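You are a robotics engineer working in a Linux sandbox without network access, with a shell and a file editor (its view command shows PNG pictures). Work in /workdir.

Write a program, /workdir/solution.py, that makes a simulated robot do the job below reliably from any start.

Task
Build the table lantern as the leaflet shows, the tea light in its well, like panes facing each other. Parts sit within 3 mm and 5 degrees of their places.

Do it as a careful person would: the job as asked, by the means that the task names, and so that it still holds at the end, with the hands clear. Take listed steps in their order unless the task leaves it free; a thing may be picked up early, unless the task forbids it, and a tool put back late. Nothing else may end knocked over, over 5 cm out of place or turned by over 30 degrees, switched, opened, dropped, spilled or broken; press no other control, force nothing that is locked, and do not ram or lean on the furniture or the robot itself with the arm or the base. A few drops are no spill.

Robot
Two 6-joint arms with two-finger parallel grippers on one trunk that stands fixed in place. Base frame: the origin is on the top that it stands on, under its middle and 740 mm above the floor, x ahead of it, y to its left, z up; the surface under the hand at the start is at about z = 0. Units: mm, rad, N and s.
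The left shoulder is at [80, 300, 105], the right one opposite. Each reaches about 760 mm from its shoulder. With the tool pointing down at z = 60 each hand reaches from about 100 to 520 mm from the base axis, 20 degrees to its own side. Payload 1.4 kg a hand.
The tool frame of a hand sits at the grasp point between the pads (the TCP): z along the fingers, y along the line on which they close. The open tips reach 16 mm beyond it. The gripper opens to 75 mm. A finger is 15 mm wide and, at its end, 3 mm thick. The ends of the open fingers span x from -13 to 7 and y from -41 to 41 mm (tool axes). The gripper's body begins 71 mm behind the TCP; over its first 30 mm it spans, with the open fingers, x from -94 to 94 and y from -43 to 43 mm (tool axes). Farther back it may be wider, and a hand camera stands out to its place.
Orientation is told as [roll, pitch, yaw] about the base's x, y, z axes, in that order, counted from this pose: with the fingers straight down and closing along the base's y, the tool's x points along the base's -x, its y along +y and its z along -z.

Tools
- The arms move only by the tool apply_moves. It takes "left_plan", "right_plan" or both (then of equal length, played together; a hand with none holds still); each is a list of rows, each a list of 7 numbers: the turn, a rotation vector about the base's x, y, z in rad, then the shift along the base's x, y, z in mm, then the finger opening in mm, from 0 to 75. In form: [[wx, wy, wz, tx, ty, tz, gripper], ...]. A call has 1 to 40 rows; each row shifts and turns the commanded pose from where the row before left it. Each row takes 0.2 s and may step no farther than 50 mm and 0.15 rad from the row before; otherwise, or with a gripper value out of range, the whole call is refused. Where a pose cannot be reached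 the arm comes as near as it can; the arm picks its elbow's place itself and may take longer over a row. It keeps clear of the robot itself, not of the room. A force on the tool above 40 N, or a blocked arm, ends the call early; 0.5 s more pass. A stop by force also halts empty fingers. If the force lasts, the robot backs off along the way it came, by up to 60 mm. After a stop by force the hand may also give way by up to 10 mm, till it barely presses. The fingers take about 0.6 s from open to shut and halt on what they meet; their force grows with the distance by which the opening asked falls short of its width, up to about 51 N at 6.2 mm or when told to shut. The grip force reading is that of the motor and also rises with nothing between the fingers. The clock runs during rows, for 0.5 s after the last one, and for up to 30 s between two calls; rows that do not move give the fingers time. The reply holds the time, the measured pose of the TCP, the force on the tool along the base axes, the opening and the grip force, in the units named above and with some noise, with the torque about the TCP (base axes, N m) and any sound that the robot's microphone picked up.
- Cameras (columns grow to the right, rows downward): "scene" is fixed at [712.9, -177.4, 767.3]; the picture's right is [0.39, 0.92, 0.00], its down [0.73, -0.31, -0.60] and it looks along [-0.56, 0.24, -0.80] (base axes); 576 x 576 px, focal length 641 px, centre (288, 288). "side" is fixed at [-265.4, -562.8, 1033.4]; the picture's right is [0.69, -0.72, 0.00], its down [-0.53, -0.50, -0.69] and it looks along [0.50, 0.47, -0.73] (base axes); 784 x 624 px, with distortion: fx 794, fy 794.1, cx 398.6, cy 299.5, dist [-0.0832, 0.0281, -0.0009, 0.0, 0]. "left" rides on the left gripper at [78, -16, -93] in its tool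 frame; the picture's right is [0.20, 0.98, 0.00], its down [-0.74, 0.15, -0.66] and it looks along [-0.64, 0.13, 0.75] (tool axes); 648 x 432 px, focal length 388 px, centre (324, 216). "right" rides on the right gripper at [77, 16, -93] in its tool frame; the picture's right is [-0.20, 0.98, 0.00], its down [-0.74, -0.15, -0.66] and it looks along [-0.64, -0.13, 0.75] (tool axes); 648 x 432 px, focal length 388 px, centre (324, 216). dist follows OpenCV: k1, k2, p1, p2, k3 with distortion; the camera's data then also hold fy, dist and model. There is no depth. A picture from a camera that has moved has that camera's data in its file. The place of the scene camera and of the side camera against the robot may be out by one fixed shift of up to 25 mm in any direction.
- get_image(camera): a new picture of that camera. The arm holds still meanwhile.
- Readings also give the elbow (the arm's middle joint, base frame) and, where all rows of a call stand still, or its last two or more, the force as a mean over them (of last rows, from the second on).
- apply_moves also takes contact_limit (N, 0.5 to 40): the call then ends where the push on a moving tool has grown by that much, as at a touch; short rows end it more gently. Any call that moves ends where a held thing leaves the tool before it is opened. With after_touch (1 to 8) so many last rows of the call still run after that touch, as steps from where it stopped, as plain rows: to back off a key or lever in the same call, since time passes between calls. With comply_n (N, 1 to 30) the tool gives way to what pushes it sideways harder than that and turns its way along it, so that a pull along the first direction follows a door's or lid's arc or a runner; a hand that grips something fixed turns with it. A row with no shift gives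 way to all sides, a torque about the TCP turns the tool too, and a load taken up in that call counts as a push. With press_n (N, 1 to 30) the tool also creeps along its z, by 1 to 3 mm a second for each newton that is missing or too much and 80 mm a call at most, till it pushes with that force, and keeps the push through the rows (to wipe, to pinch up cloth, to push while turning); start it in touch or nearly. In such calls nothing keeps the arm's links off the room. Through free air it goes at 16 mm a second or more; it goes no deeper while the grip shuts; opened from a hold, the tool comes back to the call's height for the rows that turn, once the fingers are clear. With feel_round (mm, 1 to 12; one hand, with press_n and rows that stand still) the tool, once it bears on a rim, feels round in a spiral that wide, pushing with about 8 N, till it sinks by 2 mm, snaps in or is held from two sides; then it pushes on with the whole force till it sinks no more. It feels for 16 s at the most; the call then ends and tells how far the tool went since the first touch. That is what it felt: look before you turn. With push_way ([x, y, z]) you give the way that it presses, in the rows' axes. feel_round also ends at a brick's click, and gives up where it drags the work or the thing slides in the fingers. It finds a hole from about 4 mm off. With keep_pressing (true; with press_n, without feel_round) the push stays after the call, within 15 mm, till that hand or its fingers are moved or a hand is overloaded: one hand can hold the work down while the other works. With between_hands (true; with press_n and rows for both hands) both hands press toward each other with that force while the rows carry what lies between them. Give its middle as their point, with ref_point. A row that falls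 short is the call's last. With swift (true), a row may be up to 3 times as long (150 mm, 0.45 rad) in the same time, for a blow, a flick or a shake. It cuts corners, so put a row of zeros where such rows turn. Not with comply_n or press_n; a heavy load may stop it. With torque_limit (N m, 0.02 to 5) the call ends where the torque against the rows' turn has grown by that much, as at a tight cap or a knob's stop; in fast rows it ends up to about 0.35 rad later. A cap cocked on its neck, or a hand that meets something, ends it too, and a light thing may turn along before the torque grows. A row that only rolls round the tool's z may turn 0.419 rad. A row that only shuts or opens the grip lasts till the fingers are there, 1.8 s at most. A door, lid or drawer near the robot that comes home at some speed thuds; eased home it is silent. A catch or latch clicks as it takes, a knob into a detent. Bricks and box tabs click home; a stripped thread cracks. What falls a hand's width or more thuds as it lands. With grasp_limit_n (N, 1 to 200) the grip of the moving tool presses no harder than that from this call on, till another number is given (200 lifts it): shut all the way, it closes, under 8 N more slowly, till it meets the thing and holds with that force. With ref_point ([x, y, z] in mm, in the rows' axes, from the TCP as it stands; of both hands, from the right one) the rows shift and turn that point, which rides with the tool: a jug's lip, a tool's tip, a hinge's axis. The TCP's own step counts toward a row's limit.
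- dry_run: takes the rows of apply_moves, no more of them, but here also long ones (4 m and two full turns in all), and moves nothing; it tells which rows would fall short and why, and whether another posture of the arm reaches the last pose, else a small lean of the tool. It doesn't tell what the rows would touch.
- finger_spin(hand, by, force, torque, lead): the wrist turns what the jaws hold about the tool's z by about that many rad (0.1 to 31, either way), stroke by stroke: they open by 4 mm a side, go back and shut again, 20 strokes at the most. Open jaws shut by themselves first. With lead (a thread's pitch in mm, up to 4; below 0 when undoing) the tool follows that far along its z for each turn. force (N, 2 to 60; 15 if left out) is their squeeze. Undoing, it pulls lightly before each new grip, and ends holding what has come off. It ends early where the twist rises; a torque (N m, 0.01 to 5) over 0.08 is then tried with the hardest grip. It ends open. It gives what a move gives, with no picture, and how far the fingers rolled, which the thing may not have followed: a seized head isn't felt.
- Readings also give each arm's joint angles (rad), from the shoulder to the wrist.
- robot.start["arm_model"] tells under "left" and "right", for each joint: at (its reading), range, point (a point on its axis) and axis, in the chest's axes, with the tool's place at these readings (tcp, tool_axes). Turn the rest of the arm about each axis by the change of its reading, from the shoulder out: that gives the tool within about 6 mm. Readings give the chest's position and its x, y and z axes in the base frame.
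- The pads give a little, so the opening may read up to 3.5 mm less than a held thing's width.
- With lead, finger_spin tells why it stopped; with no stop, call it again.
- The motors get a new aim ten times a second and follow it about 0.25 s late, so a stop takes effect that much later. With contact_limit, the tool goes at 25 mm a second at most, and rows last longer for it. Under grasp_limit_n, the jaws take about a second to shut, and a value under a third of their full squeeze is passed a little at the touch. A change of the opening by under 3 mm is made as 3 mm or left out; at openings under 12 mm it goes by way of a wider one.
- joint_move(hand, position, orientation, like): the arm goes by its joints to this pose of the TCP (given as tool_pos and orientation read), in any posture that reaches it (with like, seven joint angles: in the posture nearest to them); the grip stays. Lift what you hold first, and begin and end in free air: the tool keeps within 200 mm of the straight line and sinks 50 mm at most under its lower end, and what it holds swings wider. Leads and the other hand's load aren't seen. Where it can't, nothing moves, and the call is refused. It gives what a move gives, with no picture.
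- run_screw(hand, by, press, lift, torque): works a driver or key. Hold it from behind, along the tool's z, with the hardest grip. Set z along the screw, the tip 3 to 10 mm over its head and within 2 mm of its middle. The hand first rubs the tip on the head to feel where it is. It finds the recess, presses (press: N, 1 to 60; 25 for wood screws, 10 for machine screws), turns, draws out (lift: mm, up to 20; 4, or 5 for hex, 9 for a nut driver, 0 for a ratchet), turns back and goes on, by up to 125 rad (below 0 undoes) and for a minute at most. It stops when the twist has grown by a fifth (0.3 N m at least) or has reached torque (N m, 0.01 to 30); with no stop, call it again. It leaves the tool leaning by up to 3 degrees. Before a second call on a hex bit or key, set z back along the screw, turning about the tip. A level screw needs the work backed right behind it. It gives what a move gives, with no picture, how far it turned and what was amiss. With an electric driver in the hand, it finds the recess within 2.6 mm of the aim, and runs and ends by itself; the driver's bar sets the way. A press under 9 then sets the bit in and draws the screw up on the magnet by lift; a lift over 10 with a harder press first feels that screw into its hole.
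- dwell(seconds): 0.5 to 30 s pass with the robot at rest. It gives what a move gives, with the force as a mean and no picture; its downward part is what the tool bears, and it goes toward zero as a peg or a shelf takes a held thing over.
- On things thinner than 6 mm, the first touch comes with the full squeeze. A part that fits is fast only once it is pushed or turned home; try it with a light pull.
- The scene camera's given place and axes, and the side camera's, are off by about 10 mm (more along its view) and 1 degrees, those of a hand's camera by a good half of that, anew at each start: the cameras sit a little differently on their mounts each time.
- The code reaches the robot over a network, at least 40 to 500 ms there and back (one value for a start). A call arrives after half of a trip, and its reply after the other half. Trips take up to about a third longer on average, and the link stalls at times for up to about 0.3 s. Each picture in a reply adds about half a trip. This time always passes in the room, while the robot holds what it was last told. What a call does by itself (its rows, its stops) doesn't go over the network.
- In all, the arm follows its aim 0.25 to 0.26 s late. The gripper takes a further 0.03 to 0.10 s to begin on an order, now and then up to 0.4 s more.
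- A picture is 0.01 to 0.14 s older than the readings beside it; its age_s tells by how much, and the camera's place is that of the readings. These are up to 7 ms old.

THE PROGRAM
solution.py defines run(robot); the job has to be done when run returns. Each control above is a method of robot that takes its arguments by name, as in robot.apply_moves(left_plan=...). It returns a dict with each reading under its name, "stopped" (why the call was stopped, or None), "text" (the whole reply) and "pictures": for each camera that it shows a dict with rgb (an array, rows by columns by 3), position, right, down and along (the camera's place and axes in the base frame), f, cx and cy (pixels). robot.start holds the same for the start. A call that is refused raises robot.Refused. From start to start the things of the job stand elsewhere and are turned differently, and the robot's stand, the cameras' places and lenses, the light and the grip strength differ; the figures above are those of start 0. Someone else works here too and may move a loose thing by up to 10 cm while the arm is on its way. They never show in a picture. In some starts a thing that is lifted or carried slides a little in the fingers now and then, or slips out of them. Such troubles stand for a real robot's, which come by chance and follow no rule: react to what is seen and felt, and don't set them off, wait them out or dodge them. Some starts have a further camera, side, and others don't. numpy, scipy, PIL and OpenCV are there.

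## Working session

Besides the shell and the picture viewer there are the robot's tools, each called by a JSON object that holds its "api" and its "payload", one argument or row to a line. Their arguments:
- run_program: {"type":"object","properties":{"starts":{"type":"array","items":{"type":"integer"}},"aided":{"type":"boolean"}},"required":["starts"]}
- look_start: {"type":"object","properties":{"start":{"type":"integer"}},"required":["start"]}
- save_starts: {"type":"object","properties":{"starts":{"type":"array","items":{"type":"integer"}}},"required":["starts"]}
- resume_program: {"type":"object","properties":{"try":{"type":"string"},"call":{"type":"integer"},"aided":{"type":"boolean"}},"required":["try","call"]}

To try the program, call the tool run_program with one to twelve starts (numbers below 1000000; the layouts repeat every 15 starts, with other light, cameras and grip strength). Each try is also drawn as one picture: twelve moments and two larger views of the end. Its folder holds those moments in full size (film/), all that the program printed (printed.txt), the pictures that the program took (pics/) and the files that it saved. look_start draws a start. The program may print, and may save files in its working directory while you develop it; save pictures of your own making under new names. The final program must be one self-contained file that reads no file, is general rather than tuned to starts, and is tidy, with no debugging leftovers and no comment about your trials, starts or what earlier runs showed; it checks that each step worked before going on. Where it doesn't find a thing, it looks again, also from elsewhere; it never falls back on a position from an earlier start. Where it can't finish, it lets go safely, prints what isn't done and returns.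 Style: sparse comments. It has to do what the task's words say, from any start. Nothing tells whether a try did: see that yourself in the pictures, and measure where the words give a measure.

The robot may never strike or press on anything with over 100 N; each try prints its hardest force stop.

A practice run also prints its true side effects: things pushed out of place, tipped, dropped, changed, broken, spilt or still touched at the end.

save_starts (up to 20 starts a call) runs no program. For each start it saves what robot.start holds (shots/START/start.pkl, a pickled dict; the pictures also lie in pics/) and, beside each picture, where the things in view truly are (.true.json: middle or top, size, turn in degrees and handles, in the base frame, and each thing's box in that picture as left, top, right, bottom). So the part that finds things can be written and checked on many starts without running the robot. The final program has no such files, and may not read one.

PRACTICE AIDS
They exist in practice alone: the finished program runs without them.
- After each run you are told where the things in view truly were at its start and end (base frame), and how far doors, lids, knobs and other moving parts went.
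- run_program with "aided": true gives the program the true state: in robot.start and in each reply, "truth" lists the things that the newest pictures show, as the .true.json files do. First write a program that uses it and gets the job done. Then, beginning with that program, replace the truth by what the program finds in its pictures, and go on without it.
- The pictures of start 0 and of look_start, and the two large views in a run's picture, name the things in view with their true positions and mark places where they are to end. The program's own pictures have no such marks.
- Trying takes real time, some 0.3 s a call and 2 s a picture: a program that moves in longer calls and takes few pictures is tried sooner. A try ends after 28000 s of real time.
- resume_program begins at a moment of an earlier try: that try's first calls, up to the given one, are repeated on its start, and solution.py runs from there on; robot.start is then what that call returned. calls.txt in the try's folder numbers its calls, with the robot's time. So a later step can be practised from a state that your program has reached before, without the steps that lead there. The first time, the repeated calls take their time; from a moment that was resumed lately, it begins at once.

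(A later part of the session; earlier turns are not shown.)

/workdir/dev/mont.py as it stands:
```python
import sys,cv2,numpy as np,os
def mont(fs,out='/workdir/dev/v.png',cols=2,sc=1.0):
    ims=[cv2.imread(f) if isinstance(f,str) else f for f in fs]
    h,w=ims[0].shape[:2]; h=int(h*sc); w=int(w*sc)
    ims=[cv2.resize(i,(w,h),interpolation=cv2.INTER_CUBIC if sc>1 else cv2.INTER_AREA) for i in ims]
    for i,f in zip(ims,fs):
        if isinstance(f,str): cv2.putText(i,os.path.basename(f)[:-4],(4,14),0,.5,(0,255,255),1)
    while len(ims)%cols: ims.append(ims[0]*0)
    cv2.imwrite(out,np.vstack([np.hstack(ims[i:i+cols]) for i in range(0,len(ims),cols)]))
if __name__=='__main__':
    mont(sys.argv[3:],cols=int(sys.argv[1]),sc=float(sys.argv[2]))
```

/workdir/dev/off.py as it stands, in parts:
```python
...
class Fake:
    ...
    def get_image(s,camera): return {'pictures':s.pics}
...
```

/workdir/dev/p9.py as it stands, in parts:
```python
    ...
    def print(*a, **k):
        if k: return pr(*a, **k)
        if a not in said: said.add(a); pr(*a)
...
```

View /tmp/v149.png

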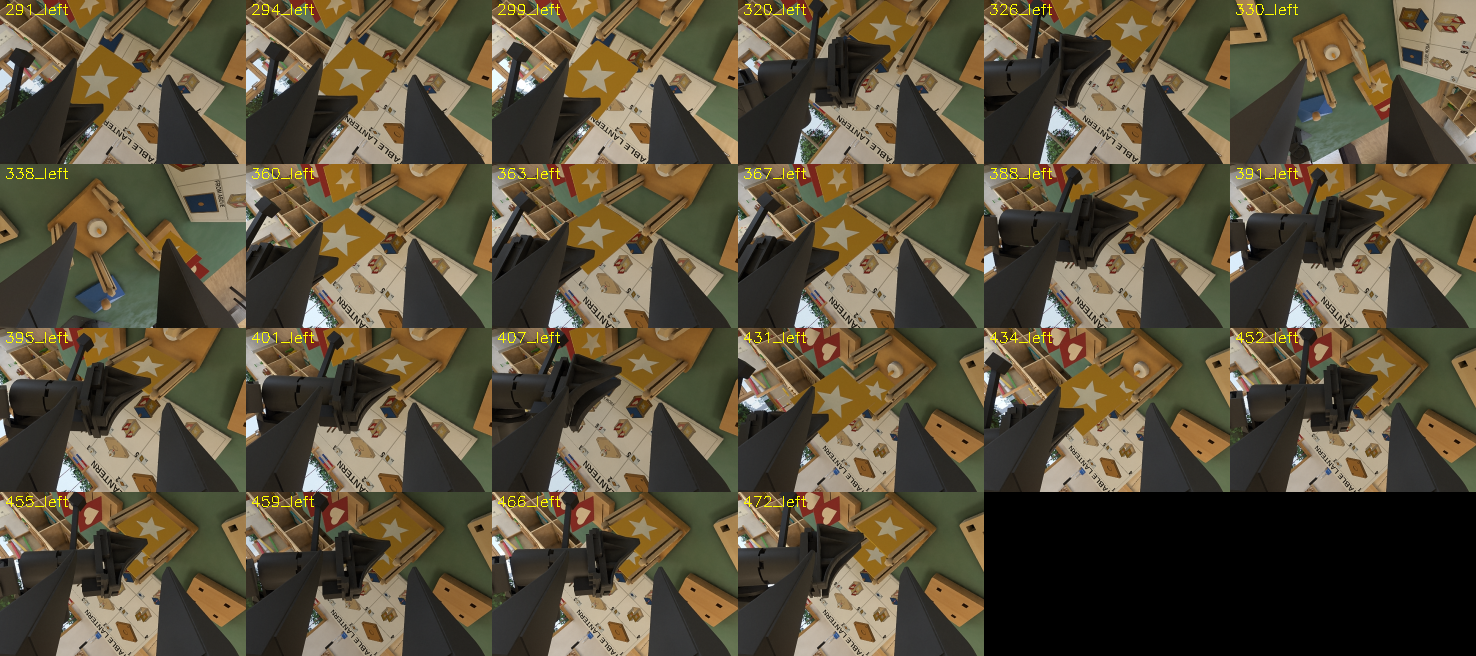

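View /tmp/v144.png

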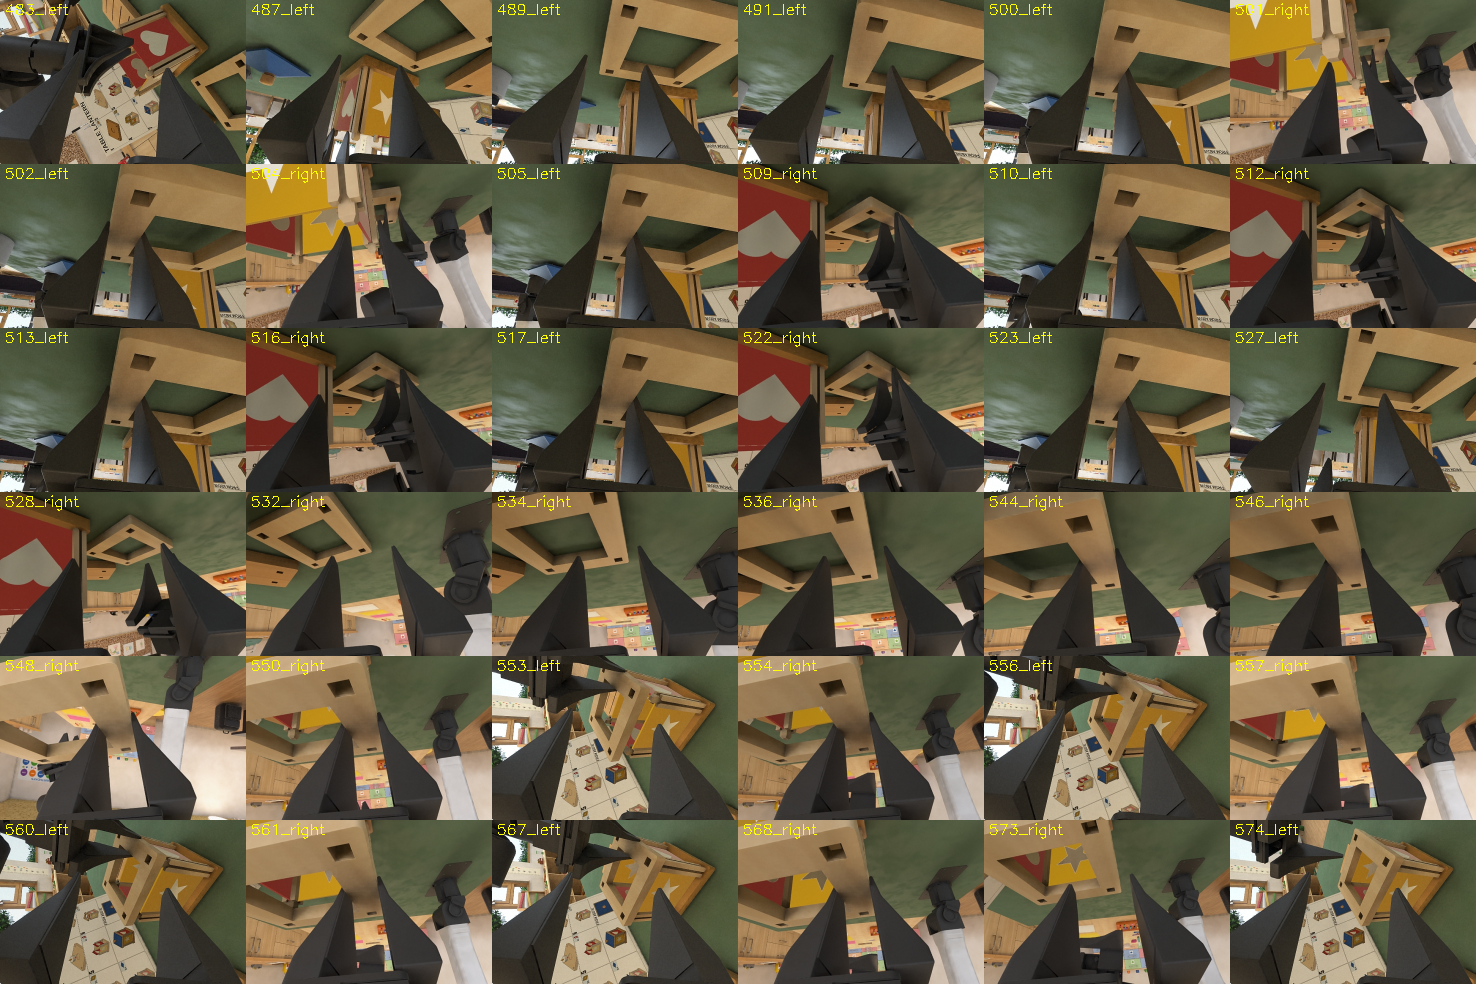

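{"api": "run_program", "payload": {
  "starts": [151,152,153,154,155,156,157,158,159,160,161,162]
}}

```text
start 151: the program ran to its end; ended at 811 s after 596 calls; force stops 0; side effects: none; picture: runs/055_start151/film.png
truly, at the start (base frame, mm): lantern base middle [319.0, 12.0, 10.0], turned -120.0 degrees; grooved post middle [368.0, 243.0, 77.0], turned -96.0 degrees; grooved post middle [362.0, 180.0, 77.0], turned -96.0 degrees; grooved post middle [425.0, 173.0, 77.0], turned -96.0 degrees; grooved post middle [432.0, 237.0, 77.0], turned -96.0 degrees; star pane middle [407.0, -182.0, 64.0], turned 0.0 degrees; heart pane middle [407.0, -227.0, 64.0], turned 0.0 degrees; star pane middle [407.0, -274.0, 64.0], turned 0.0 degrees; heart pane middle [408.0, -316.0, 64.0], turned 0.0 degrees; battery tea light middle [177.0, -3.0, 19.0], turned -111.0 degrees; top frame middle [105.0, 122.0, 8.0], turned -95.0 degrees; lantern roof middle [128.0, -120.0, 28.0], turned -83.0 degrees; pane holder middle [407.0, -250.0, 12.0], turned -90.0 degrees; post holder middle [397.0, 208.0, 11.0], turned -96.0 degrees; leaflet middle [605.0, 2.0, 133.0], turned -92.0 degrees
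truly, at the end (base frame, mm): lantern base middle [318.0, 12.0, 10.0], turned -120.0 degrees; grooved post middle [337.0, -59.0, 75.0], turned -120.0 degrees; grooved post middle [389.0, 31.0, 75.0], turned -121.0 degrees; grooved post middle [299.0, 83.0, 75.0], turned -120.0 degrees; grooved post middle [247.0, -7.0, 75.0], turned -120.0 degrees; star pane middle [292.0, -33.0, 74.0], turned 150.0 degrees; heart pane middle [273.0, 38.0, 74.0], turned 60.0 degrees; star pane middle [345.0, 57.0, 74.0], turned 150.0 degrees; heart pane middle [364.0, -14.0, 74.0], turned 60.0 degrees; battery tea light middle [318.0, 12.0, 34.0], turned -148.0 degrees; top frame middle [318.0, 12.0, 138.0], turned -120.0 degrees; lantern roof middle [318.0, 12.0, 166.0], turned -30.0 degrees; pane holder middle [407.0, -250.0, 12.0], turned -90.0 degrees; post holder middle [397.0, 208.0, 11.0], turned -96.0 degrees
The lantern is built.

start 152: the program ran to its end; ended at 762 s after 538 calls; force stops 0; side effects: none; picture: runs/055_start152/film.png
truly, at the start (base frame, mm): lantern base middle [332.0, 10.0, 10.0], turned -68.0 degrees; grooved post middle [364.0, 260.0, 77.0], turned -88.0 degrees; grooved post middle [366.0, 196.0, 77.0], turned -88.0 degrees; grooved post middle [430.0, 198.0, 77.0], turned -88.0 degrees; grooved post middle [428.0, 262.0, 77.0], turned -88.0 degrees; star pane middle [413.0, -167.0, 64.0], turned -9.0 degrees; heart pane middle [406.0, -211.0, 64.0], turned -9.0 degrees; star pane middle [398.0, -256.0, 64.0], turned -9.0 degrees; heart pane middle [391.0, -300.0, 64.0], turned -9.0 degrees; battery tea light middle [199.0, -18.0, 19.0], turned -90.0 degrees; top frame middle [106.0, 122.0, 8.0], turned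 -96.0 degrees; lantern roof middle [188.0, -180.0, 28.0], turned -60.0 degrees; post holder middle [397.0, 229.0, 11.0], turned -88.0 degrees; pane holder middle [402.0, -234.0, 12.0], turned -99.0 degrees; leaflet middle [607.0, -17.0, 133.0], turned -93.0 degrees
truly, at the end (base frame, mm): lantern base middle [332.0, 10.0, 10.0], turned -68.0 degrees; grooved post middle [400.0, -19.0, 75.0], turned -158.0 degrees; grooved post middle [303.0, -58.0, 75.0], turned -158.0 degrees; grooved post middle [264.0, 39.0, 75.0], turned -158.0 degrees; grooved post middle [361.0, 78.0, 75.0], turned -158.0 degrees; star pane middle [283.0, -9.0, 74.0], turned 111.0 degrees; heart pane middle [351.0, -39.0, 74.0], turned 22.0 degrees; star pane middle [380.0, 29.0, 74.0], turned 112.0 degrees; heart pane middle [312.0, 58.0, 74.0], turned 22.0 degrees; battery tea light middle [332.0, 10.0, 34.0], turned 171.0 degrees; top frame middle [331.0, 10.0, 138.0], turned -158.0 degrees; lantern roof middle [331.0, 10.0, 166.0], turned -68.0 degrees; pane holder middle [402.0, -234.0, 12.0], turned -99.0 degrees; post holder middle [396.0, 229.0, 11.0], turned -88.0 degrees
The lantern is built.

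start 153: the program ran to its end; ended at 740 s after 518 calls; force stops 0; side effects: none; picture: runs/055_start153/film.png
truly, at the start (base frame, mm): lantern base middle [329.0, 26.0, 10.0], turned -87.0 degrees; grooved post middle [356.0, 239.0, 77.0], turned -82.0 degrees; grooved post middle [365.0, 175.0, 77.0], turned -82.0 degrees; grooved post middle [428.0, 184.0, 77.0], turned -82.0 degrees; grooved post middle [419.0, 248.0, 77.0], turned -82.0 degrees; star pane middle [391.0, -113.0, 64.0], turned -1.0 degrees; heart pane middle [390.0, -158.0, 64.0], turned -1.0 degrees; star pane middle [389.0, -203.0, 64.0], turned -1.0 degrees; heart pane middle [388.0, -248.0, 64.0], turned -1.0 degrees; battery tea light middle [161.0, 7.0, 19.0], turned -81.0 degrees; top frame middle [158.0, 144.0, 8.0], turned -99.0 degrees; lantern roof middle [103.0, -115.0, 28.0], turned -98.0 degrees; pane holder middle [390.0, -180.0, 12.0], turned -91.0 degrees; post holder middle [392.0, 212.0, 11.0], turned -82.0 degrees; leaflet middle [610.0, 102.0, 133.0], turned -92.0 degrees
truly, at the end (base frame, mm): lantern base middle [329.0, 26.0, 10.0], turned -87.0 degrees; grooved post middle [384.0, -24.0, 75.0], turned -177.0 degrees; grooved post middle [280.0, -29.0, 75.0], turned -177.0 degrees; grooved post middle [274.0, 75.0, 75.0], turned -87.0 degrees; grooved post middle [378.0, 81.0, 75.0], turned -87.0 degrees; star pane middle [331.0, -26.0, 74.0], turned 3.0 degrees; heart pane middle [278.0, 23.0, 74.0], turned 93.0 degrees; star pane middle [326.0, 78.0, 74.0], turned 3.0 degrees; heart pane middle [381.0, 28.0, 74.0], turned 93.0 degrees; battery tea light middle [329.0, 26.0, 34.0], turned -29.0 degrees; top frame middle [329.0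, 26.0, 138.0], turned -177.0 degrees; lantern roof middle [328.0, 26.0, 166.0], turned 3.0 degrees; post holder middle [392.0, 212.0, 11.0], turned -82.0 degrees; pane holder middle [389.0, -180.0, 12.0], turned -91.0 degrees; leaflet middle [610.0, 102.0, 133.0], turned -92.0 degrees
The lantern is built.

start 154: the program ran to its end; ended at 608 s after 342 calls; force stops 0; side effects: none; picture: runs/055_start154/film.png
truly, at the start (base frame, mm): lantern base middle [380.0, -17.0, 10.0], turned -88.0 degrees; grooved post middle [415.0, 210.0, 77.0], turned -84.0 degrees; grooved post middle [421.0, 146.0, 77.0], turned -84.0 degrees; grooved post middle [485.0, 152.0, 77.0], turned -84.0 degrees; grooved post middle [478.0, 216.0, 77.0], turned -84.0 degrees; star pane middle [456.0, -130.0, 64.0], turned -2.0 degrees; heart pane middle [455.0, -175.0, 64.0], turned -2.0 degrees; star pane middle [453.0, -220.0, 64.0], turned -2.0 degrees; heart pane middle [452.0, -265.0, 64.0], turned -2.0 degrees; battery tea light middle [267.0, -127.0, 19.0], turned -99.0 degrees; top frame middle [273.0, 209.0, 8.0], turned -91.0 degrees; lantern roof middle [145.0, -134.0, 28.0], turned -125.0 degrees; pane holder middle [454.0, -198.0, 12.0], turned -92.0 degrees; post holder middle [450.0, 181.0, 11.0], turned -84.0 degrees; leaflet middle [640.0, 115.0, 133.0], turned -91.0 degrees
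truly, at the end (base frame, mm): lantern base middle [380.0, -17.0, 10.0], turned -88.0 degrees; grooved post middle [434.0, -68.0, 75.0], turned -178.0 degrees; grooved post middle [330.0, -71.0, 75.0], turned -178.0 degrees; grooved post middle [327.0, 33.0, 75.0], turned -179.0 degrees; grooved post middle [431.0, 36.0, 75.0], turned -90.0 degrees; star pane middle [493.0, -12.0, 2.0], turned 2.0 degrees; heart pane middle [454.0, -175.0, 64.0], turned -2.0 degrees; star pane middle [432.0, -16.0, 74.0], turned 92.0 degrees; heart pane middle [452.0, -265.0, 64.0], turned -2.0 degrees; battery tea light middle [381.0, -17.0, 34.0], turned -55.0 degrees; top frame middle [273.0, 209.0, 8.0], turned -91.0 degrees; lantern roof middle [145.0, -134.0, 28.0], turned -125.0 degrees; pane holder middle [454.0, -198.0, 12.0], turned -92.0 degrees; post holder middle [450.0, 181.0, 11.0], turned -84.0 degrees; leaflet middle [640.0, 115.0, 133.0], turned -91.0 degrees
Setback: the right arm stopped: stopped in row 7 (right hand): the held thing left the tool; the commanded pose is now the measured one.
Setback: no hold takes the star pane to its seat.
Setback: no hold takes the star pane to its seat.
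Setback: no hold takes the star pane to its seat.
Setback: no hold takes the star pane to its seat.
Setback: no hold takes the star pane to its seat.
Setback: no hold takes the star pane to its seat.
Setback: no hold takes the star pane to its seat.
Setback: no hold takes the star pane to its seat.
Setback: no hold takes the star pane to its seat.
Setback: no hold takes the star pane to its seat.
Setback: no hold takes the star pane to its seat.
Setback: no hold takes the star pane to its seat.
Setback: no hold takes the star pane to its seat.
Giving up: no hold takes the star pane to its seat.
Not in place: star pane, heart pane, heart pane, top frame, roof

start 155: the program ran to its end; ended at 799 s after 563 calls; force stops 0; side effects: none; picture: runs/055_start155/film.png
truly, at the start (base frame, mm): lantern base middle [306.0, -4.0, 10.0], turned -73.0 degrees; grooved post middle [334.0, 226.0, 77.0], turned -84.0 degrees; grooved post middle [341.0, 162.0, 77.0], turned -84.0 degrees; grooved post middle [405.0, 169.0, 77.0], turned -84.0 degrees; grooved post middle [398.0, 233.0, 77.0], turned -84.0 degrees; star pane middle [386.0, -159.0, 64.0], turned -1.0 degrees; heart pane middle [385.0, -204.0, 64.0], turned -1.0 degrees; star pane middle [384.0, -245.0, 64.0], turned -1.0 degrees; heart pane middle [384.0, -295.0, 64.0], turned 0.0 degrees; battery tea light middle [241.0, -133.0, 19.0], turned -125.0 degrees; top frame middle [187.0, 173.0, 8.0], turned -91.0 degrees; lantern roof middle [125.0, -138.0, 28.0], turned -97.0 degrees; pane holder middle [385.0, -226.0, 12.0], turned -91.0 degrees; post holder middle [370.0, 197.0, 11.0], turned -84.0 degrees; leaflet middle [582.0, -13.0, 133.0], turned -87.0 degrees
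truly, at the end (base frame, mm): lantern base middle [306.0, -4.0, 10.0], turned -73.0 degrees; grooved post middle [371.0, -39.0, 75.0], turned -163.0 degrees; grooved post middle [272.0, -70.0, 75.0], turned -163.0 degrees; grooved post middle [241.0, 30.0, 75.0], turned -163.0 degrees; grooved post middle [340.0, 61.0, 75.0], turned -163.0 degrees; star pane middle [321.0, -54.0, 74.0], turned 17.0 degrees; heart pane middle [257.0, -19.0, 74.0], turned 107.0 degrees; star pane middle [291.0, 46.0, 74.0], turned 17.0 degrees; heart pane middle [355.0, 11.0, 74.0], turned 107.0 degrees; battery tea light middle [306.0, -4.0, 34.0], turned 3.0 degrees; top frame middle [306.0, -5.0, 138.0], turned -163.0 degrees; lantern roof middle [305.0, -4.0, 166.0], turned -73.0 degrees; pane holder middle [384.0, -226.0, 12.0], turned -91.0 degrees; post holder middle [370.0, 197.0, 11.0], turned -84.0 degrees
The lantern is built.

start 156: the program ran to its end; ended at 920 s after 609 calls; force stops 0; side effects: none; picture: runs/055_start156/film.png
truly, at the start (base frame, mm): lantern base middle [314.0, -5.0, 10.0], turned -99.0 degrees; grooved post middle [384.0, 247.0, 77.0], turned -80.0 degrees; grooved post middle [395.0, 184.0, 77.0], turned -80.0 degrees; grooved post middle [458.0, 196.0, 77.0], turned -80.0 degrees; grooved post middle [447.0, 259.0, 77.0], turned -80.0 degrees; star pane middle [406.0, -144.0, 64.0], turned 1.0 degrees; heart pane middle [407.0, -189.0, 64.0], turned 1.0 degrees; star pane middle [408.0, -234.0, 64.0], turned 1.0 degrees; heart pane middle [409.0, -282.0, 64.0], turned 1.0 degrees; battery tea light middle [157.0, 48.0, 19.0], turned -89.0 degrees; top frame middle [244.0, 182.0, 8.0], turned -110.0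 degrees; lantern roof middle [198.0, -206.0, 28.0], turned -70.0 degrees; pane holder middle [408.0, -212.0, 12.0], turned -89.0 degrees; post holder middle [421.0, 221.0, 11.0], turned -80.0 degrees; leaflet middle [590.0, -95.0, 133.0], turned -92.0 degrees
truly, at the end (base frame, mm): lantern base middle [315.0, -4.0, 10.0], turned -99.0 degrees; grooved post middle [358.0, -64.0, 75.0], turned -98.0 degrees; grooved post middle [374.0, 39.0, 75.0], turned -102.0 degrees; grooved post middle [272.0, 55.0, 75.0], turned 171.0 degrees; grooved post middle [255.0, -47.0, 75.0], turned 171.0 degrees; star pane middle [305.0, -56.0, 74.0], turned -9.0 degrees; heart pane middle [264.0, 5.0, 74.0], turned 81.0 degrees; star pane middle [322.0, 48.0, 74.0], turned -9.0 degrees; heart pane middle [365.0, -12.0, 74.0], turned 81.0 degrees; battery tea light middle [315.0, -4.0, 34.0], turned -166.0 degrees; top frame middle [314.0, -4.0, 138.0], turned -9.0 degrees; lantern roof middle [314.0, -4.0, 166.0], turned -9.0 degrees; post holder middle [421.0, 221.0, 11.0], turned -80.0 degrees; pane holder middle [408.0, -212.0, 12.0], turned -89.0 degrees; leaflet middle [590.0, -95.0, 133.0], turned -92.0 degrees
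Setback: the heart pane isn't seated.
The lantern is built.

start 157: the program ran to its end; ended at 831 s after 578 calls; force stops 0; side effects: none; picture: runs/055_start157/film.png
truly, at the start (base frame, mm): lantern base middle [351.0, 23.0, 10.0], turned -70.0 degrees; grooved post middle [349.0, 261.0, 77.0], turned -86.0 degrees; grooved post middle [353.0, 197.0, 77.0], turned -86.0 degrees; grooved post middle [417.0, 202.0, 77.0], turned -86.0 degrees; grooved post middle [412.0, 266.0, 77.0], turned -86.0 degrees; star pane middle [384.0, -142.0, 64.0], turned 5.0 degrees; heart pane middle [388.0, -189.0, 64.0], turned 5.0 degrees; star pane middle [392.0, -232.0, 64.0], turned 5.0 degrees; heart pane middle [396.0, -281.0, 64.0], turned 5.0 degrees; battery tea light middle [210.0, -96.0, 19.0], turned -86.0 degrees; top frame middle [212.0, 224.0, 8.0], turned -103.0 degrees; lantern roof middle [210.0, -202.0, 28.0], turned -83.0 degrees; pane holder middle [390.0, -210.0, 12.0], turned -85.0 degrees; post holder middle [383.0, 231.0, 11.0], turned -86.0 degrees; leaflet middle [600.0, 74.0, 133.0], turned -93.0 degrees
truly, at the end (base frame, mm): lantern base middle [351.0, 23.0, 10.0], turned -70.0 degrees; grooved post middle [418.0, -9.0, 75.0], turned -160.0 degrees; grooved post middle [320.0, -44.0, 75.0], turned -160.0 degrees; grooved post middle [285.0, 55.0, 75.0], turned -160.0 degrees; grooved post middle [383.0, 90.0, 75.0], turned -160.0 degrees; star pane middle [303.0, 5.0, 74.0], turned 110.0 degrees; star pane middle [401.0, 40.0, 74.0], turned 110.0 degrees; heart pane middle [334.0, 73.0, 74.0], turned 20.0 degrees; battery tea light middle [351.0, 24.0, 34.0], turned 13.0 degrees; top frame middle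 [351.0, 23.0, 138.0], turned -70.0 degrees; lantern roof middle [351.0, 23.0, 166.0], turned -70.0 degrees; post holder middle [383.0, 231.0, 11.0], turned -86.0 degrees; pane holder middle [390.0, -210.0, 12.0], turned -86.0 degrees
The lantern is built.

start 158: the program ran to its end; ended at 724 s after 544 calls; force stops 0; side effects: none; picture: runs/055_start158/film.png
truly, at the start (base frame, mm): lantern base middle [356.0, -6.0, 10.0], turned -102.0 degrees; grooved post middle [350.0, 223.0, 77.0], turned -98.0 degrees; grooved post middle [341.0, 159.0, 77.0], turned -98.0 degrees; grooved post middle [404.0, 150.0, 77.0], turned -98.0 degrees; grooved post middle [413.0, 214.0, 77.0], turned -98.0 degrees; star pane middle [370.0, -149.0, 64.0], turned -3.0 degrees; heart pane middle [368.0, -193.0, 64.0], turned -3.0 degrees; star pane middle [366.0, -238.0, 64.0], turned -3.0 degrees; heart pane middle [364.0, -283.0, 64.0], turned -2.0 degrees; battery tea light middle [176.0, -10.0, 19.0], turned -68.0 degrees; top frame middle [141.0, 132.0, 8.0], turned -113.0 degrees; lantern roof middle [157.0, -147.0, 28.0], turned -92.0 degrees; pane holder middle [367.0, -216.0, 12.0], turned -93.0 degrees; post holder middle [377.0, 186.0, 11.0], turned -98.0 degrees; leaflet middle [582.0, 29.0, 133.0], turned -83.0 degrees
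truly, at the end (base frame, mm): lantern base middle [356.0, -6.0, 10.0], turned -102.0 degrees; grooved post middle [397.0, -68.0, 75.0], turned -101.0 degrees; grooved post middle [418.0, 35.0, 75.0], turned -102.0 degrees; grooved post middle [316.0, 56.0, 75.0], turned -101.0 degrees; grooved post middle [294.0, -46.0, 75.0], turned 168.0 degrees; star pane middle [305.0, 5.0, 74.0], turned 78.0 degrees; heart pane middle [346.0, -57.0, 74.0], turned -12.0 degrees; star pane middle [407.0, -17.0, 74.0], turned 78.0 degrees; heart pane middle [367.0, 46.0, 74.0], turned -12.0 degrees; battery tea light middle [356.0, -6.0, 34.0], turned -82.0 degrees; top frame middle [356.0, -6.0, 138.0], turned 168.0 degrees; lantern roof middle [355.0, -5.0, 166.0], turned -12.0 degrees; pane holder middle [367.0, -216.0, 12.0], turned -93.0 degrees; post holder middle [377.0, 186.0, 11.0], turned -98.0 degrees
The lantern is built.

start 159: the program ran to its end; ended at 722 s after 548 calls; force stops 0; side effects: none; picture: runs/055_start159/film.png
truly, at the start (base frame, mm): lantern base middle [345.0, 1.0, 10.0], turned -84.0 degrees; grooved post middle [413.0, 200.0, 77.0], turned -59.0 degrees; grooved post middle [446.0, 145.0, 77.0], turned -59.0 degrees; grooved post middle [501.0, 178.0, 77.0], turned -59.0 degrees; grooved post middle [468.0, 233.0, 77.0], turned -59.0 degrees; star pane middle [445.0, -142.0, 64.0], turned 7.0 degrees; heart pane middle [450.0, -187.0, 64.0], turned 7.0 degrees; star pane middle [456.0, -232.0, 64.0], turned 7.0 degrees; heart pane middle [462.0, -280.0, 64.0], turned 7.0 degrees; battery tea light middle [296.0, -112.0, 19.0], turned -75.0 degrees; top frame middle [287.0, 163.0, 8.0], turned -90.0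 degrees; lantern roof middle [148.0, -137.0, 28.0], turned -124.0 degrees; pane holder middle [453.0, -209.0, 12.0], turned -83.0 degrees; post holder middle [457.0, 189.0, 11.0], turned -59.0 degrees; leaflet middle [660.0, -17.0, 133.0], turned -91.0 degrees
truly, at the end (base frame, mm): lantern base middle [345.0, 1.0, 10.0], turned -84.0 degrees; grooved post middle [402.0, -46.0, 75.0], turned -86.0 degrees; grooved post middle [392.0, 58.0, 75.0], turned -174.0 degrees; grooved post middle [289.0, 48.0, 75.0], turned 6.0 degrees; grooved post middle [299.0, -56.0, 75.0], turned -83.0 degrees; star pane middle [294.0, -5.0, 74.0], turned 95.0 degrees; heart pane middle [350.0, -50.0, 74.0], turned 6.0 degrees; star pane middle [397.0, 5.0, 74.0], turned 95.0 degrees; heart pane middle [340.0, 53.0, 74.0], turned 6.0 degrees; battery tea light middle [345.0, 1.0, 34.0], turned 70.0 degrees; top frame middle [345.0, 0.0, 138.0], turned -84.0 degrees; lantern roof middle [345.0, 1.0, 166.0], turned -84.0 degrees; pane holder middle [453.0, -209.0, 12.0], turned -83.0 degrees; post holder middle [457.0, 189.0, 11.0], turned -59.0 degrees
The lantern is built.

start 160: the program ran to its end; ended at 891 s after 606 calls; force stops 0; side effects: none; picture: runs/055_start160/film.png
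truly, at the start (base frame, mm): lantern base middle [338.0, 5.0, 10.0], turned -93.0 degrees; grooved post middle [339.0, 240.0, 77.0], turned -79.0 degrees; grooved post middle [350.0, 177.0, 77.0], turned -79.0 degrees; grooved post middle [413.0, 189.0, 77.0], turned -79.0 degrees; grooved post middle [402.0, 252.0, 77.0], turned -79.0 degrees; star pane middle [394.0, -117.0, 64.0], turned 7.0 degrees; heart pane middle [399.0, -161.0, 64.0], turned 7.0 degrees; star pane middle [404.0, -206.0, 64.0], turned 7.0 degrees; heart pane middle [410.0, -251.0, 64.0], turned 7.0 degrees; battery tea light middle [170.0, -52.0, 19.0], turned -99.0 degrees; top frame middle [149.0, 126.0, 8.0], turned -70.0 degrees; lantern roof middle [226.0, -232.0, 28.0], turned -128.0 degrees; post holder middle [376.0, 215.0, 11.0], turned -79.0 degrees; pane holder middle [402.0, -184.0, 12.0], turned -83.0 degrees; leaflet middle [607.0, -16.0, 133.0], turned -90.0 degrees
truly, at the end (base frame, mm): lantern base middle [338.0, 4.0, 10.0], turned -93.0 degrees; grooved post middle [387.0, -50.0, 75.0], turned -91.0 degrees; grooved post middle [393.0, 53.0, 75.0], turned -95.0 degrees; grooved post middle [289.0, 59.0, 75.0], turned 177.0 degrees; grooved post middle [283.0, -45.0, 75.0], turned 177.0 degrees; star pane middle [335.0, -48.0, 74.0], turned -3.0 degrees; heart pane middle [286.0, 8.0, 74.0], turned 87.0 degrees; star pane middle [341.0, 56.0, 74.0], turned -3.0 degrees; heart pane middle [390.0, 1.0, 74.0], turned 87.0 degrees; battery tea light middle [339.0, 4.0, 34.0], turned -69.0 degrees; top frame middle [338.0, 4.0, 138.0], turned -93.0 degrees; lantern roof middle [338.0, 4.0, 166.0], turned 177.0 degrees; post holder middle [376.0, 215.0, 11.0], turned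 -79.0 degrees; pane holder middle [402.0, -184.0, 12.0], turned -83.0 degrees
Setback: the heart pane isn't seated.
The lantern is built.

start 161: the program ran to its end; ended at 993 s after 670 calls; force stops 0; side effects: none; picture: runs/055_start161/film.png
truly, at the start (base frame, mm): lantern base middle [366.0, 49.0, 10.0], turned -89.0 degrees; grooved post middle [415.0, 234.0, 77.0], turned -78.0 degrees; grooved post middle [428.0, 172.0, 77.0], turned -78.0 degrees; grooved post middle [490.0, 185.0, 77.0], turned -78.0 degrees; grooved post middle [477.0, 247.0, 77.0], turned -78.0 degrees; star pane middle [456.0, -101.0, 64.0], turned -13.0 degrees; heart pane middle [446.0, -145.0, 64.0], turned -13.0 degrees; star pane middle [437.0, -188.0, 64.0], turned -13.0 degrees; heart pane middle [427.0, -232.0, 64.0], turned -13.0 degrees; battery tea light middle [195.0, -4.0, 19.0], turned -83.0 degrees; top frame middle [188.0, 162.0, 8.0], turned -81.0 degrees; lantern roof middle [176.0, -106.0, 28.0], turned -89.0 degrees; post holder middle [452.0, 209.0, 11.0], turned -78.0 degrees; pane holder middle [441.0, -166.0, 12.0], turned -103.0 degrees; leaflet middle [661.0, 75.0, 133.0], turned -88.0 degrees
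truly, at the end (base frame, mm): lantern base middle [366.0, 49.0, 10.0], turned -89.0 degrees; grooved post middle [419.0, -2.0, 75.0], turned -87.0 degrees; grooved post middle [417.0, 102.0, 75.0], turned -89.0 degrees; grooved post middle [313.0, 99.0, 75.0], turned -89.0 degrees; grooved post middle [315.0, -5.0, 75.0], turned -88.0 degrees; star pane middle [367.0, -3.0, 74.0], turned 1.0 degrees; heart pane middle [313.0, 48.0, 74.0], turned 91.0 degrees; heart pane middle [417.0, 50.0, 74.0], turned 91.0 degrees; battery tea light middle [366.0, 48.0, 34.0], turned -94.0 degrees; top frame middle [366.0, 49.0, 138.0], turned 1.0 degrees; lantern roof middle [366.0, 49.0, 166.0], turned 1.0 degrees; post holder middle [452.0, 209.0, 11.0], turned -78.0 degrees; pane holder middle [441.0, -169.0, 12.0], turned -103.0 degrees
Setback: the heart pane can't be seated as it is held.
Setback: no free way for the right arm.
Setback: the heart pane can't be seated as it is held.
The lantern is built.

start 162: the program ran to its end; ended at 689 s after 502 calls; force stops 0; side effects: none; picture: runs/055_start162/film.png
truly, at the start (base frame, mm): lantern base middle [338.0, 6.0, 10.0], turned -94.0 degrees; grooved post middle [341.0, 211.0, 77.0], turned -54.0 degrees; grooved post middle [378.0, 159.0, 77.0], turned -54.0 degrees; grooved post middle [430.0, 196.0, 77.0], turned -54.0 degrees; grooved post middle [392.0, 248.0, 77.0], turned -54.0 degrees; star pane middle [376.0, -114.0, 64.0], turned 4.0 degrees; heart pane middle [379.0, -159.0, 64.0], turned 4.0 degrees; star pane middle [382.0, -204.0, 64.0], turned 4.0 degrees; heart pane middle [385.0, -249.0, 64.0], turned 4.0 degrees; battery tea light middle [163.0, 11.0, 19.0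], turned -89.0 degrees; top frame middle [198.0, 220.0, 8.0], turned -100.0 degrees; lantern roof middle [202.0, -155.0, 28.0], turned -107.0 degrees; pane holder middle [381.0, -182.0, 12.0], turned -86.0 degrees; post holder middle [385.0, 204.0, 11.0], turned -54.0 degrees; leaflet middle [594.0, 48.0, 133.0], turned -92.0 degrees
truly, at the end (base frame, mm): lantern base middle [338.0, 6.0, 10.0], turned -94.0 degrees; grooved post middle [386.0, -50.0, 75.0], turned -4.0 degrees; grooved post middle [282.0, -43.0, 75.0], turned 176.0 degrees; grooved post middle [290.0, 61.0, 75.0], turned 175.0 degrees; grooved post middle [393.0, 54.0, 75.0], turned -4.0 degrees; star pane middle [341.0, 57.0, 74.0], turned -4.0 degrees; heart pane middle [390.0, 2.0, 74.0], turned 86.0 degrees; battery tea light middle [339.0, 6.0, 34.0], turned -91.0 degrees; top frame middle [338.0, 5.0, 138.0], turned -4.0 degrees; lantern roof middle [338.0, 6.0, 166.0], turned -94.0 degrees; post holder middle [385.0, 204.0, 11.0], turned -54.0 degrees; pane holder middle [381.0, -182.0, 12.0], turned -86.0 degrees
The lantern is built.
```

```bash
cd /workdir; for d in runs/055_*; do mv $d/pics /tmp/pics/$(basename $d); done; tail -n 62 runs/055_start154/calls.txt | awk '{printf "%s(%s)%s ",$1,$2,substr($4,1,1)}'; echo; cd dev; F=$(ls /tmp/pics/055_start154/*.png | tail -n 24 | head -n 16); python3 mont.py 4 0.5 $F
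```

```text
281(501.0)g 282(501.8)g 283(503.4)a 284(504.7)a 285(505.1)g 286(505.9)g 287(507.4)a 288(508.6)a 289(509.9)a 290(511.1)a 291(512.4)a 292(513.7)a 293(515.0)a 294(516.3)a 295(518.3)a 296(520.1)a 297(522.0)a 298(523.9)a 299(525.4)a 300(526.7)a 301(528.0)a 302(528.3)g 303(529.1)g 304(530.5)a 305(532.0)a 306(534.5)a 307(534.9)g 308(535.5)g 309(545.1)a 310(547.8)a 311(550.3)a 312(550.7)g 313(553.5)a 314(553.9)g 315(556.3)a 316(556.6)g 317(558.8)a 318(559.9)a 319(561.0)a 320(563.8)a 321(566.1)a 322(566.4)g 323(569.6)a 324(570.7)a 325(572.4)a 326(574.9)a 327(578.9)a 328(580.6)a 329(580.9)g 330(584.9)a 331(585.2)g 332(587.9)a 333(588.2)g 334(590.7)a 335(591.0)g 336(594.3)a 337(594.7)g 338(597.6)a 339(597.9)g 340(600.6)a 341(601.0)g 342(607.9)a 
```

View /workdir/dev/v.png

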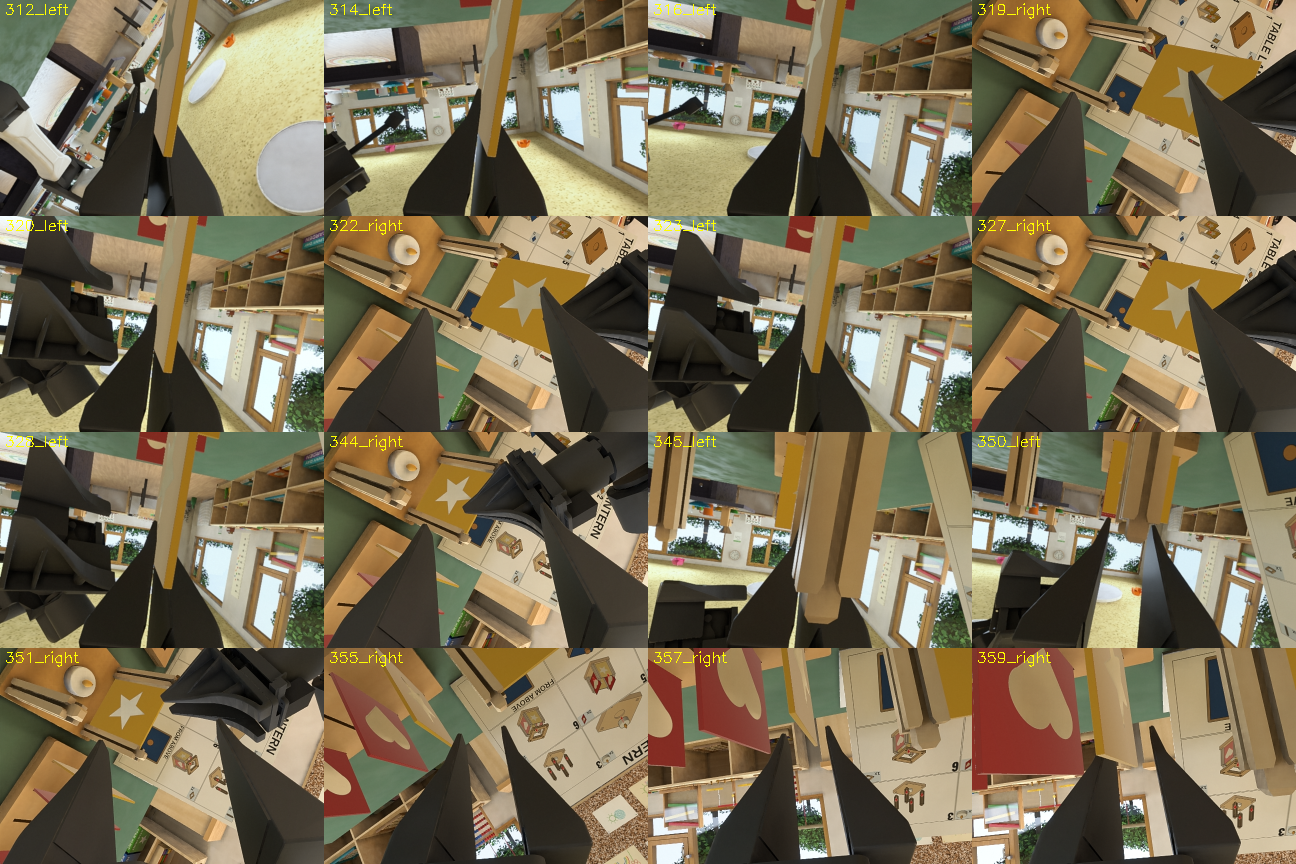

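```bash
cd /workdir/dev; F=$(ls /tmp/pics/055_start154/*.png | tail -n 8); python3 mont.py 3 0.6 $F ../runs/055_start154/film/11_*.png
```

```text
(no output)
```

View /workdir/dev/v.png

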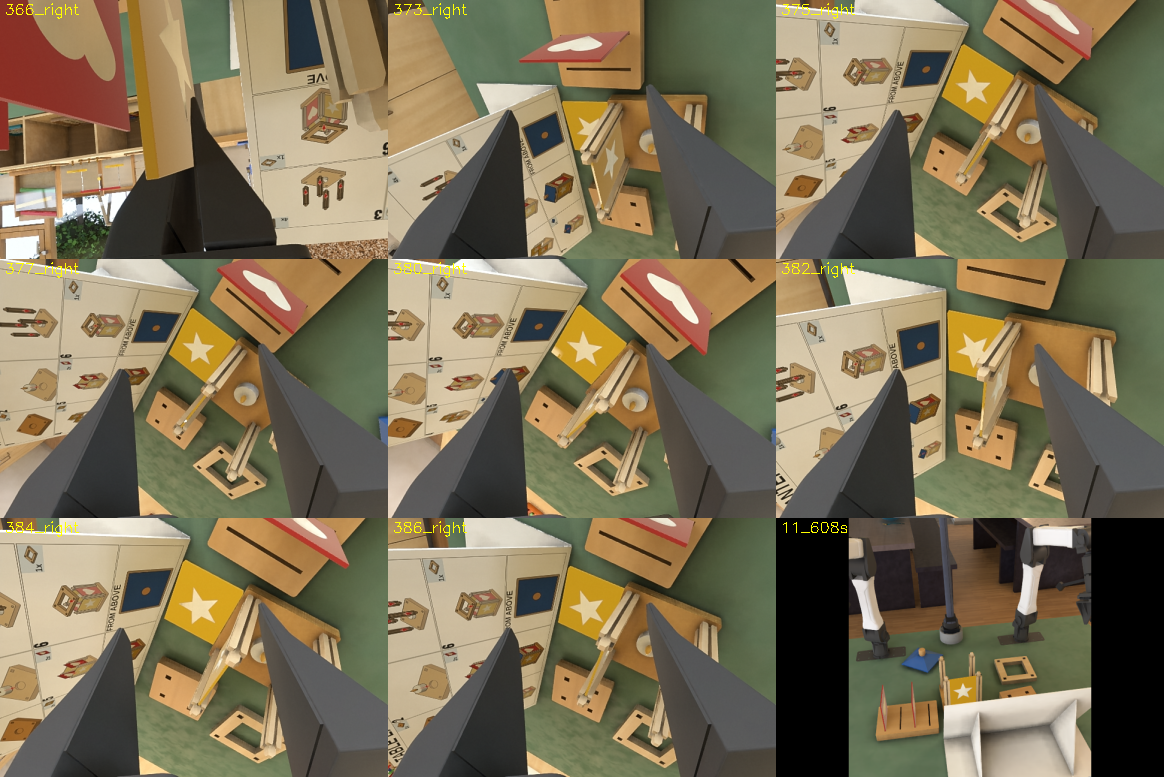

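```bash
cd /workdir; cat > solution.py <<'EOF'
def run(robot):
    print(robot.start["text"][:1500])
    for t in robot.start.get("truth", []):
        if "pane" in str(t)[:60] or "leaf" in str(t)[:60]: print(str(t)[:260])
    for c in ("scene", "right", "left"):
        robot.get_image(camera=c)
EOF
```

```text
(no output)
```

{"api": "resume_program", "payload": {
  "try": "055_start154",
  "call": 323,
  "aided": true
}}

```text
start 154: the program ran to its end; ended at 571 s after 3 calls; force stops 0; side effects: none; picture: runs/056_start154/film.png
truly, at the start (base frame, mm): lantern base middle [380.0, -17.0, 10.0], turned -88.0 degrees; grooved post middle [415.0, 210.0, 77.0], turned -84.0 degrees; grooved post middle [421.0, 146.0, 77.0], turned -84.0 degrees; grooved post middle [485.0, 152.0, 77.0], turned -84.0 degrees; grooved post middle [478.0, 216.0, 77.0], turned -84.0 degrees; star pane middle [456.0, -130.0, 64.0], turned -2.0 degrees; heart pane middle [455.0, -175.0, 64.0], turned -2.0 degrees; star pane middle [453.0, -220.0, 64.0], turned -2.0 degrees; heart pane middle [452.0, -265.0, 64.0], turned -2.0 degrees; battery tea light middle [267.0, -127.0, 19.0], turned -99.0 degrees; top frame middle [273.0, 209.0, 8.0], turned -91.0 degrees; lantern roof middle [145.0, -134.0, 28.0], turned -125.0 degrees; pane holder middle [454.0, -198.0, 12.0], turned -92.0 degrees; post holder middle [450.0, 181.0, 11.0], turned -84.0 degrees; leaflet middle [640.0, 115.0, 133.0], turned -91.0 degrees
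truly, at the end (base frame, mm): lantern base middle [380.0, -17.0, 10.0], turned -88.0 degrees; grooved post middle [434.0, -68.0, 75.0], turned -178.0 degrees; grooved post middle [330.0, -71.0, 75.0], turned -178.0 degrees; grooved post middle [327.0, 33.0, 75.0], turned -179.0 degrees; grooved post middle [431.0, 36.0, 75.0], turned -90.0 degrees; star pane middle [493.0, -12.0, 2.0], turned 2.0 degrees; heart pane middle [454.0, -175.0, 64.0], turned -2.0 degrees; star pane middle [432.0, -16.0, 74.0], turned 92.0 degrees; heart pane middle [452.0, -265.0, 64.0], turned -2.0 degrees; battery tea light middle [381.0, -17.0, 34.0], turned -55.0 degrees; top frame middle [273.0, 209.0, 8.0], turned -91.0 degrees; lantern roof middle [145.0, -134.0, 28.0], turned -125.0 degrees; pane holder middle [454.0, -198.0, 12.0], turned -92.0 degrees; leaflet middle [640.0, 115.0, 133.0], turned -91.0 degrees; post holder middle [450.0, 181.0, 11.0], turned -84.0 degrees
clock: 569.6
left_tool_pos: [355.1, 431.3, 247.7]
left_orientation: [0.003, -0.484, 0.414]
left_force: [0.2, 0.1, -0.7]
left_wrist_torque: [0.01, -0.04, 0.02]
left_finger_gap: 26.2
left_grasp_force: 0.1
left_joint angles: [-0.415, 0.016, 0.0, 1.335, 1.307, 1.574, -0.002]
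left_elbow: [81.9, 310.1, 369.0]
right_tool_pos: [480.0, -110.2, 193.8]
right_orientation: [-0.113, -0.779, 0.449]
right_force: [0.4, 0.5, 1.6]
right_wrist_torque: [0.0, -0.02, -0.02]
right_finger_gap: 0.0
right_grasp_force: 40.7
right_joint angles: [0.469, 0.206, 0.0, 1.478, 0.681, 1.696, 0.014]
right_elbow: [126.2, -265.8, 363.0]
right joints allow a turn about the tool's z of: [2.094, -2.094]
chest position: [-0.0, 0.0, 105.1]
chest axes: [[1.0, 0.0, 0.0], [0.0, 1.0, 0.0], [0.0, 0.0, 1.0]]
stopped in row 7 (right hand): the held thing left the tool; the commanded pose is now the measured one
{'name': 'star pane', 'centre': [493.0, -12.0, 2.0], 'size': [92.0, 3.0, 108.0], 'yaw': 2.0, 'tilt': 90, 'foot_top_z': [0.0, 3.0]}
{'name': 'heart pane', 'centre': [454.0, -175.0, 64.0], 'size': [92.0, 3.0, 108.0], 'yaw': -2.0, 'tilt': 0, 'foot_top_z': [10.0, 118.0]}
{'name': 'star pane', 'centre': [432.0, -16.0, 74.0], 'size': [92.0, 3.0, 108.0], 'yaw': 92.0, 'tilt': 0, 'foot_top_z': [20.0, 128.0]}
{'name': 'heart pane', 'centre': [452.0, -265.0, 64.0], 'size': [92.0, 3.0, 108.0], 'yaw': -2.0, 'tilt': 0, 'foot_top_z': [10.0, 118.0]}
{'name': 'pane holder', 'centre': [454.0, -198.0, 12.0], 'size': [190.0, 120.0, 24.0], 'yaw': -92.0, 'tilt': 0, 'foot_top_z': [0.0, 24.0]}
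{'name': 'leaflet', 'centre': [640.0, 115.0, 133.0], 'size': [420.0, 193.0, 265.0], 'yaw': -91.0, 'tilt': 0, 'foot_top_z': [0.0, 265.0]}
```

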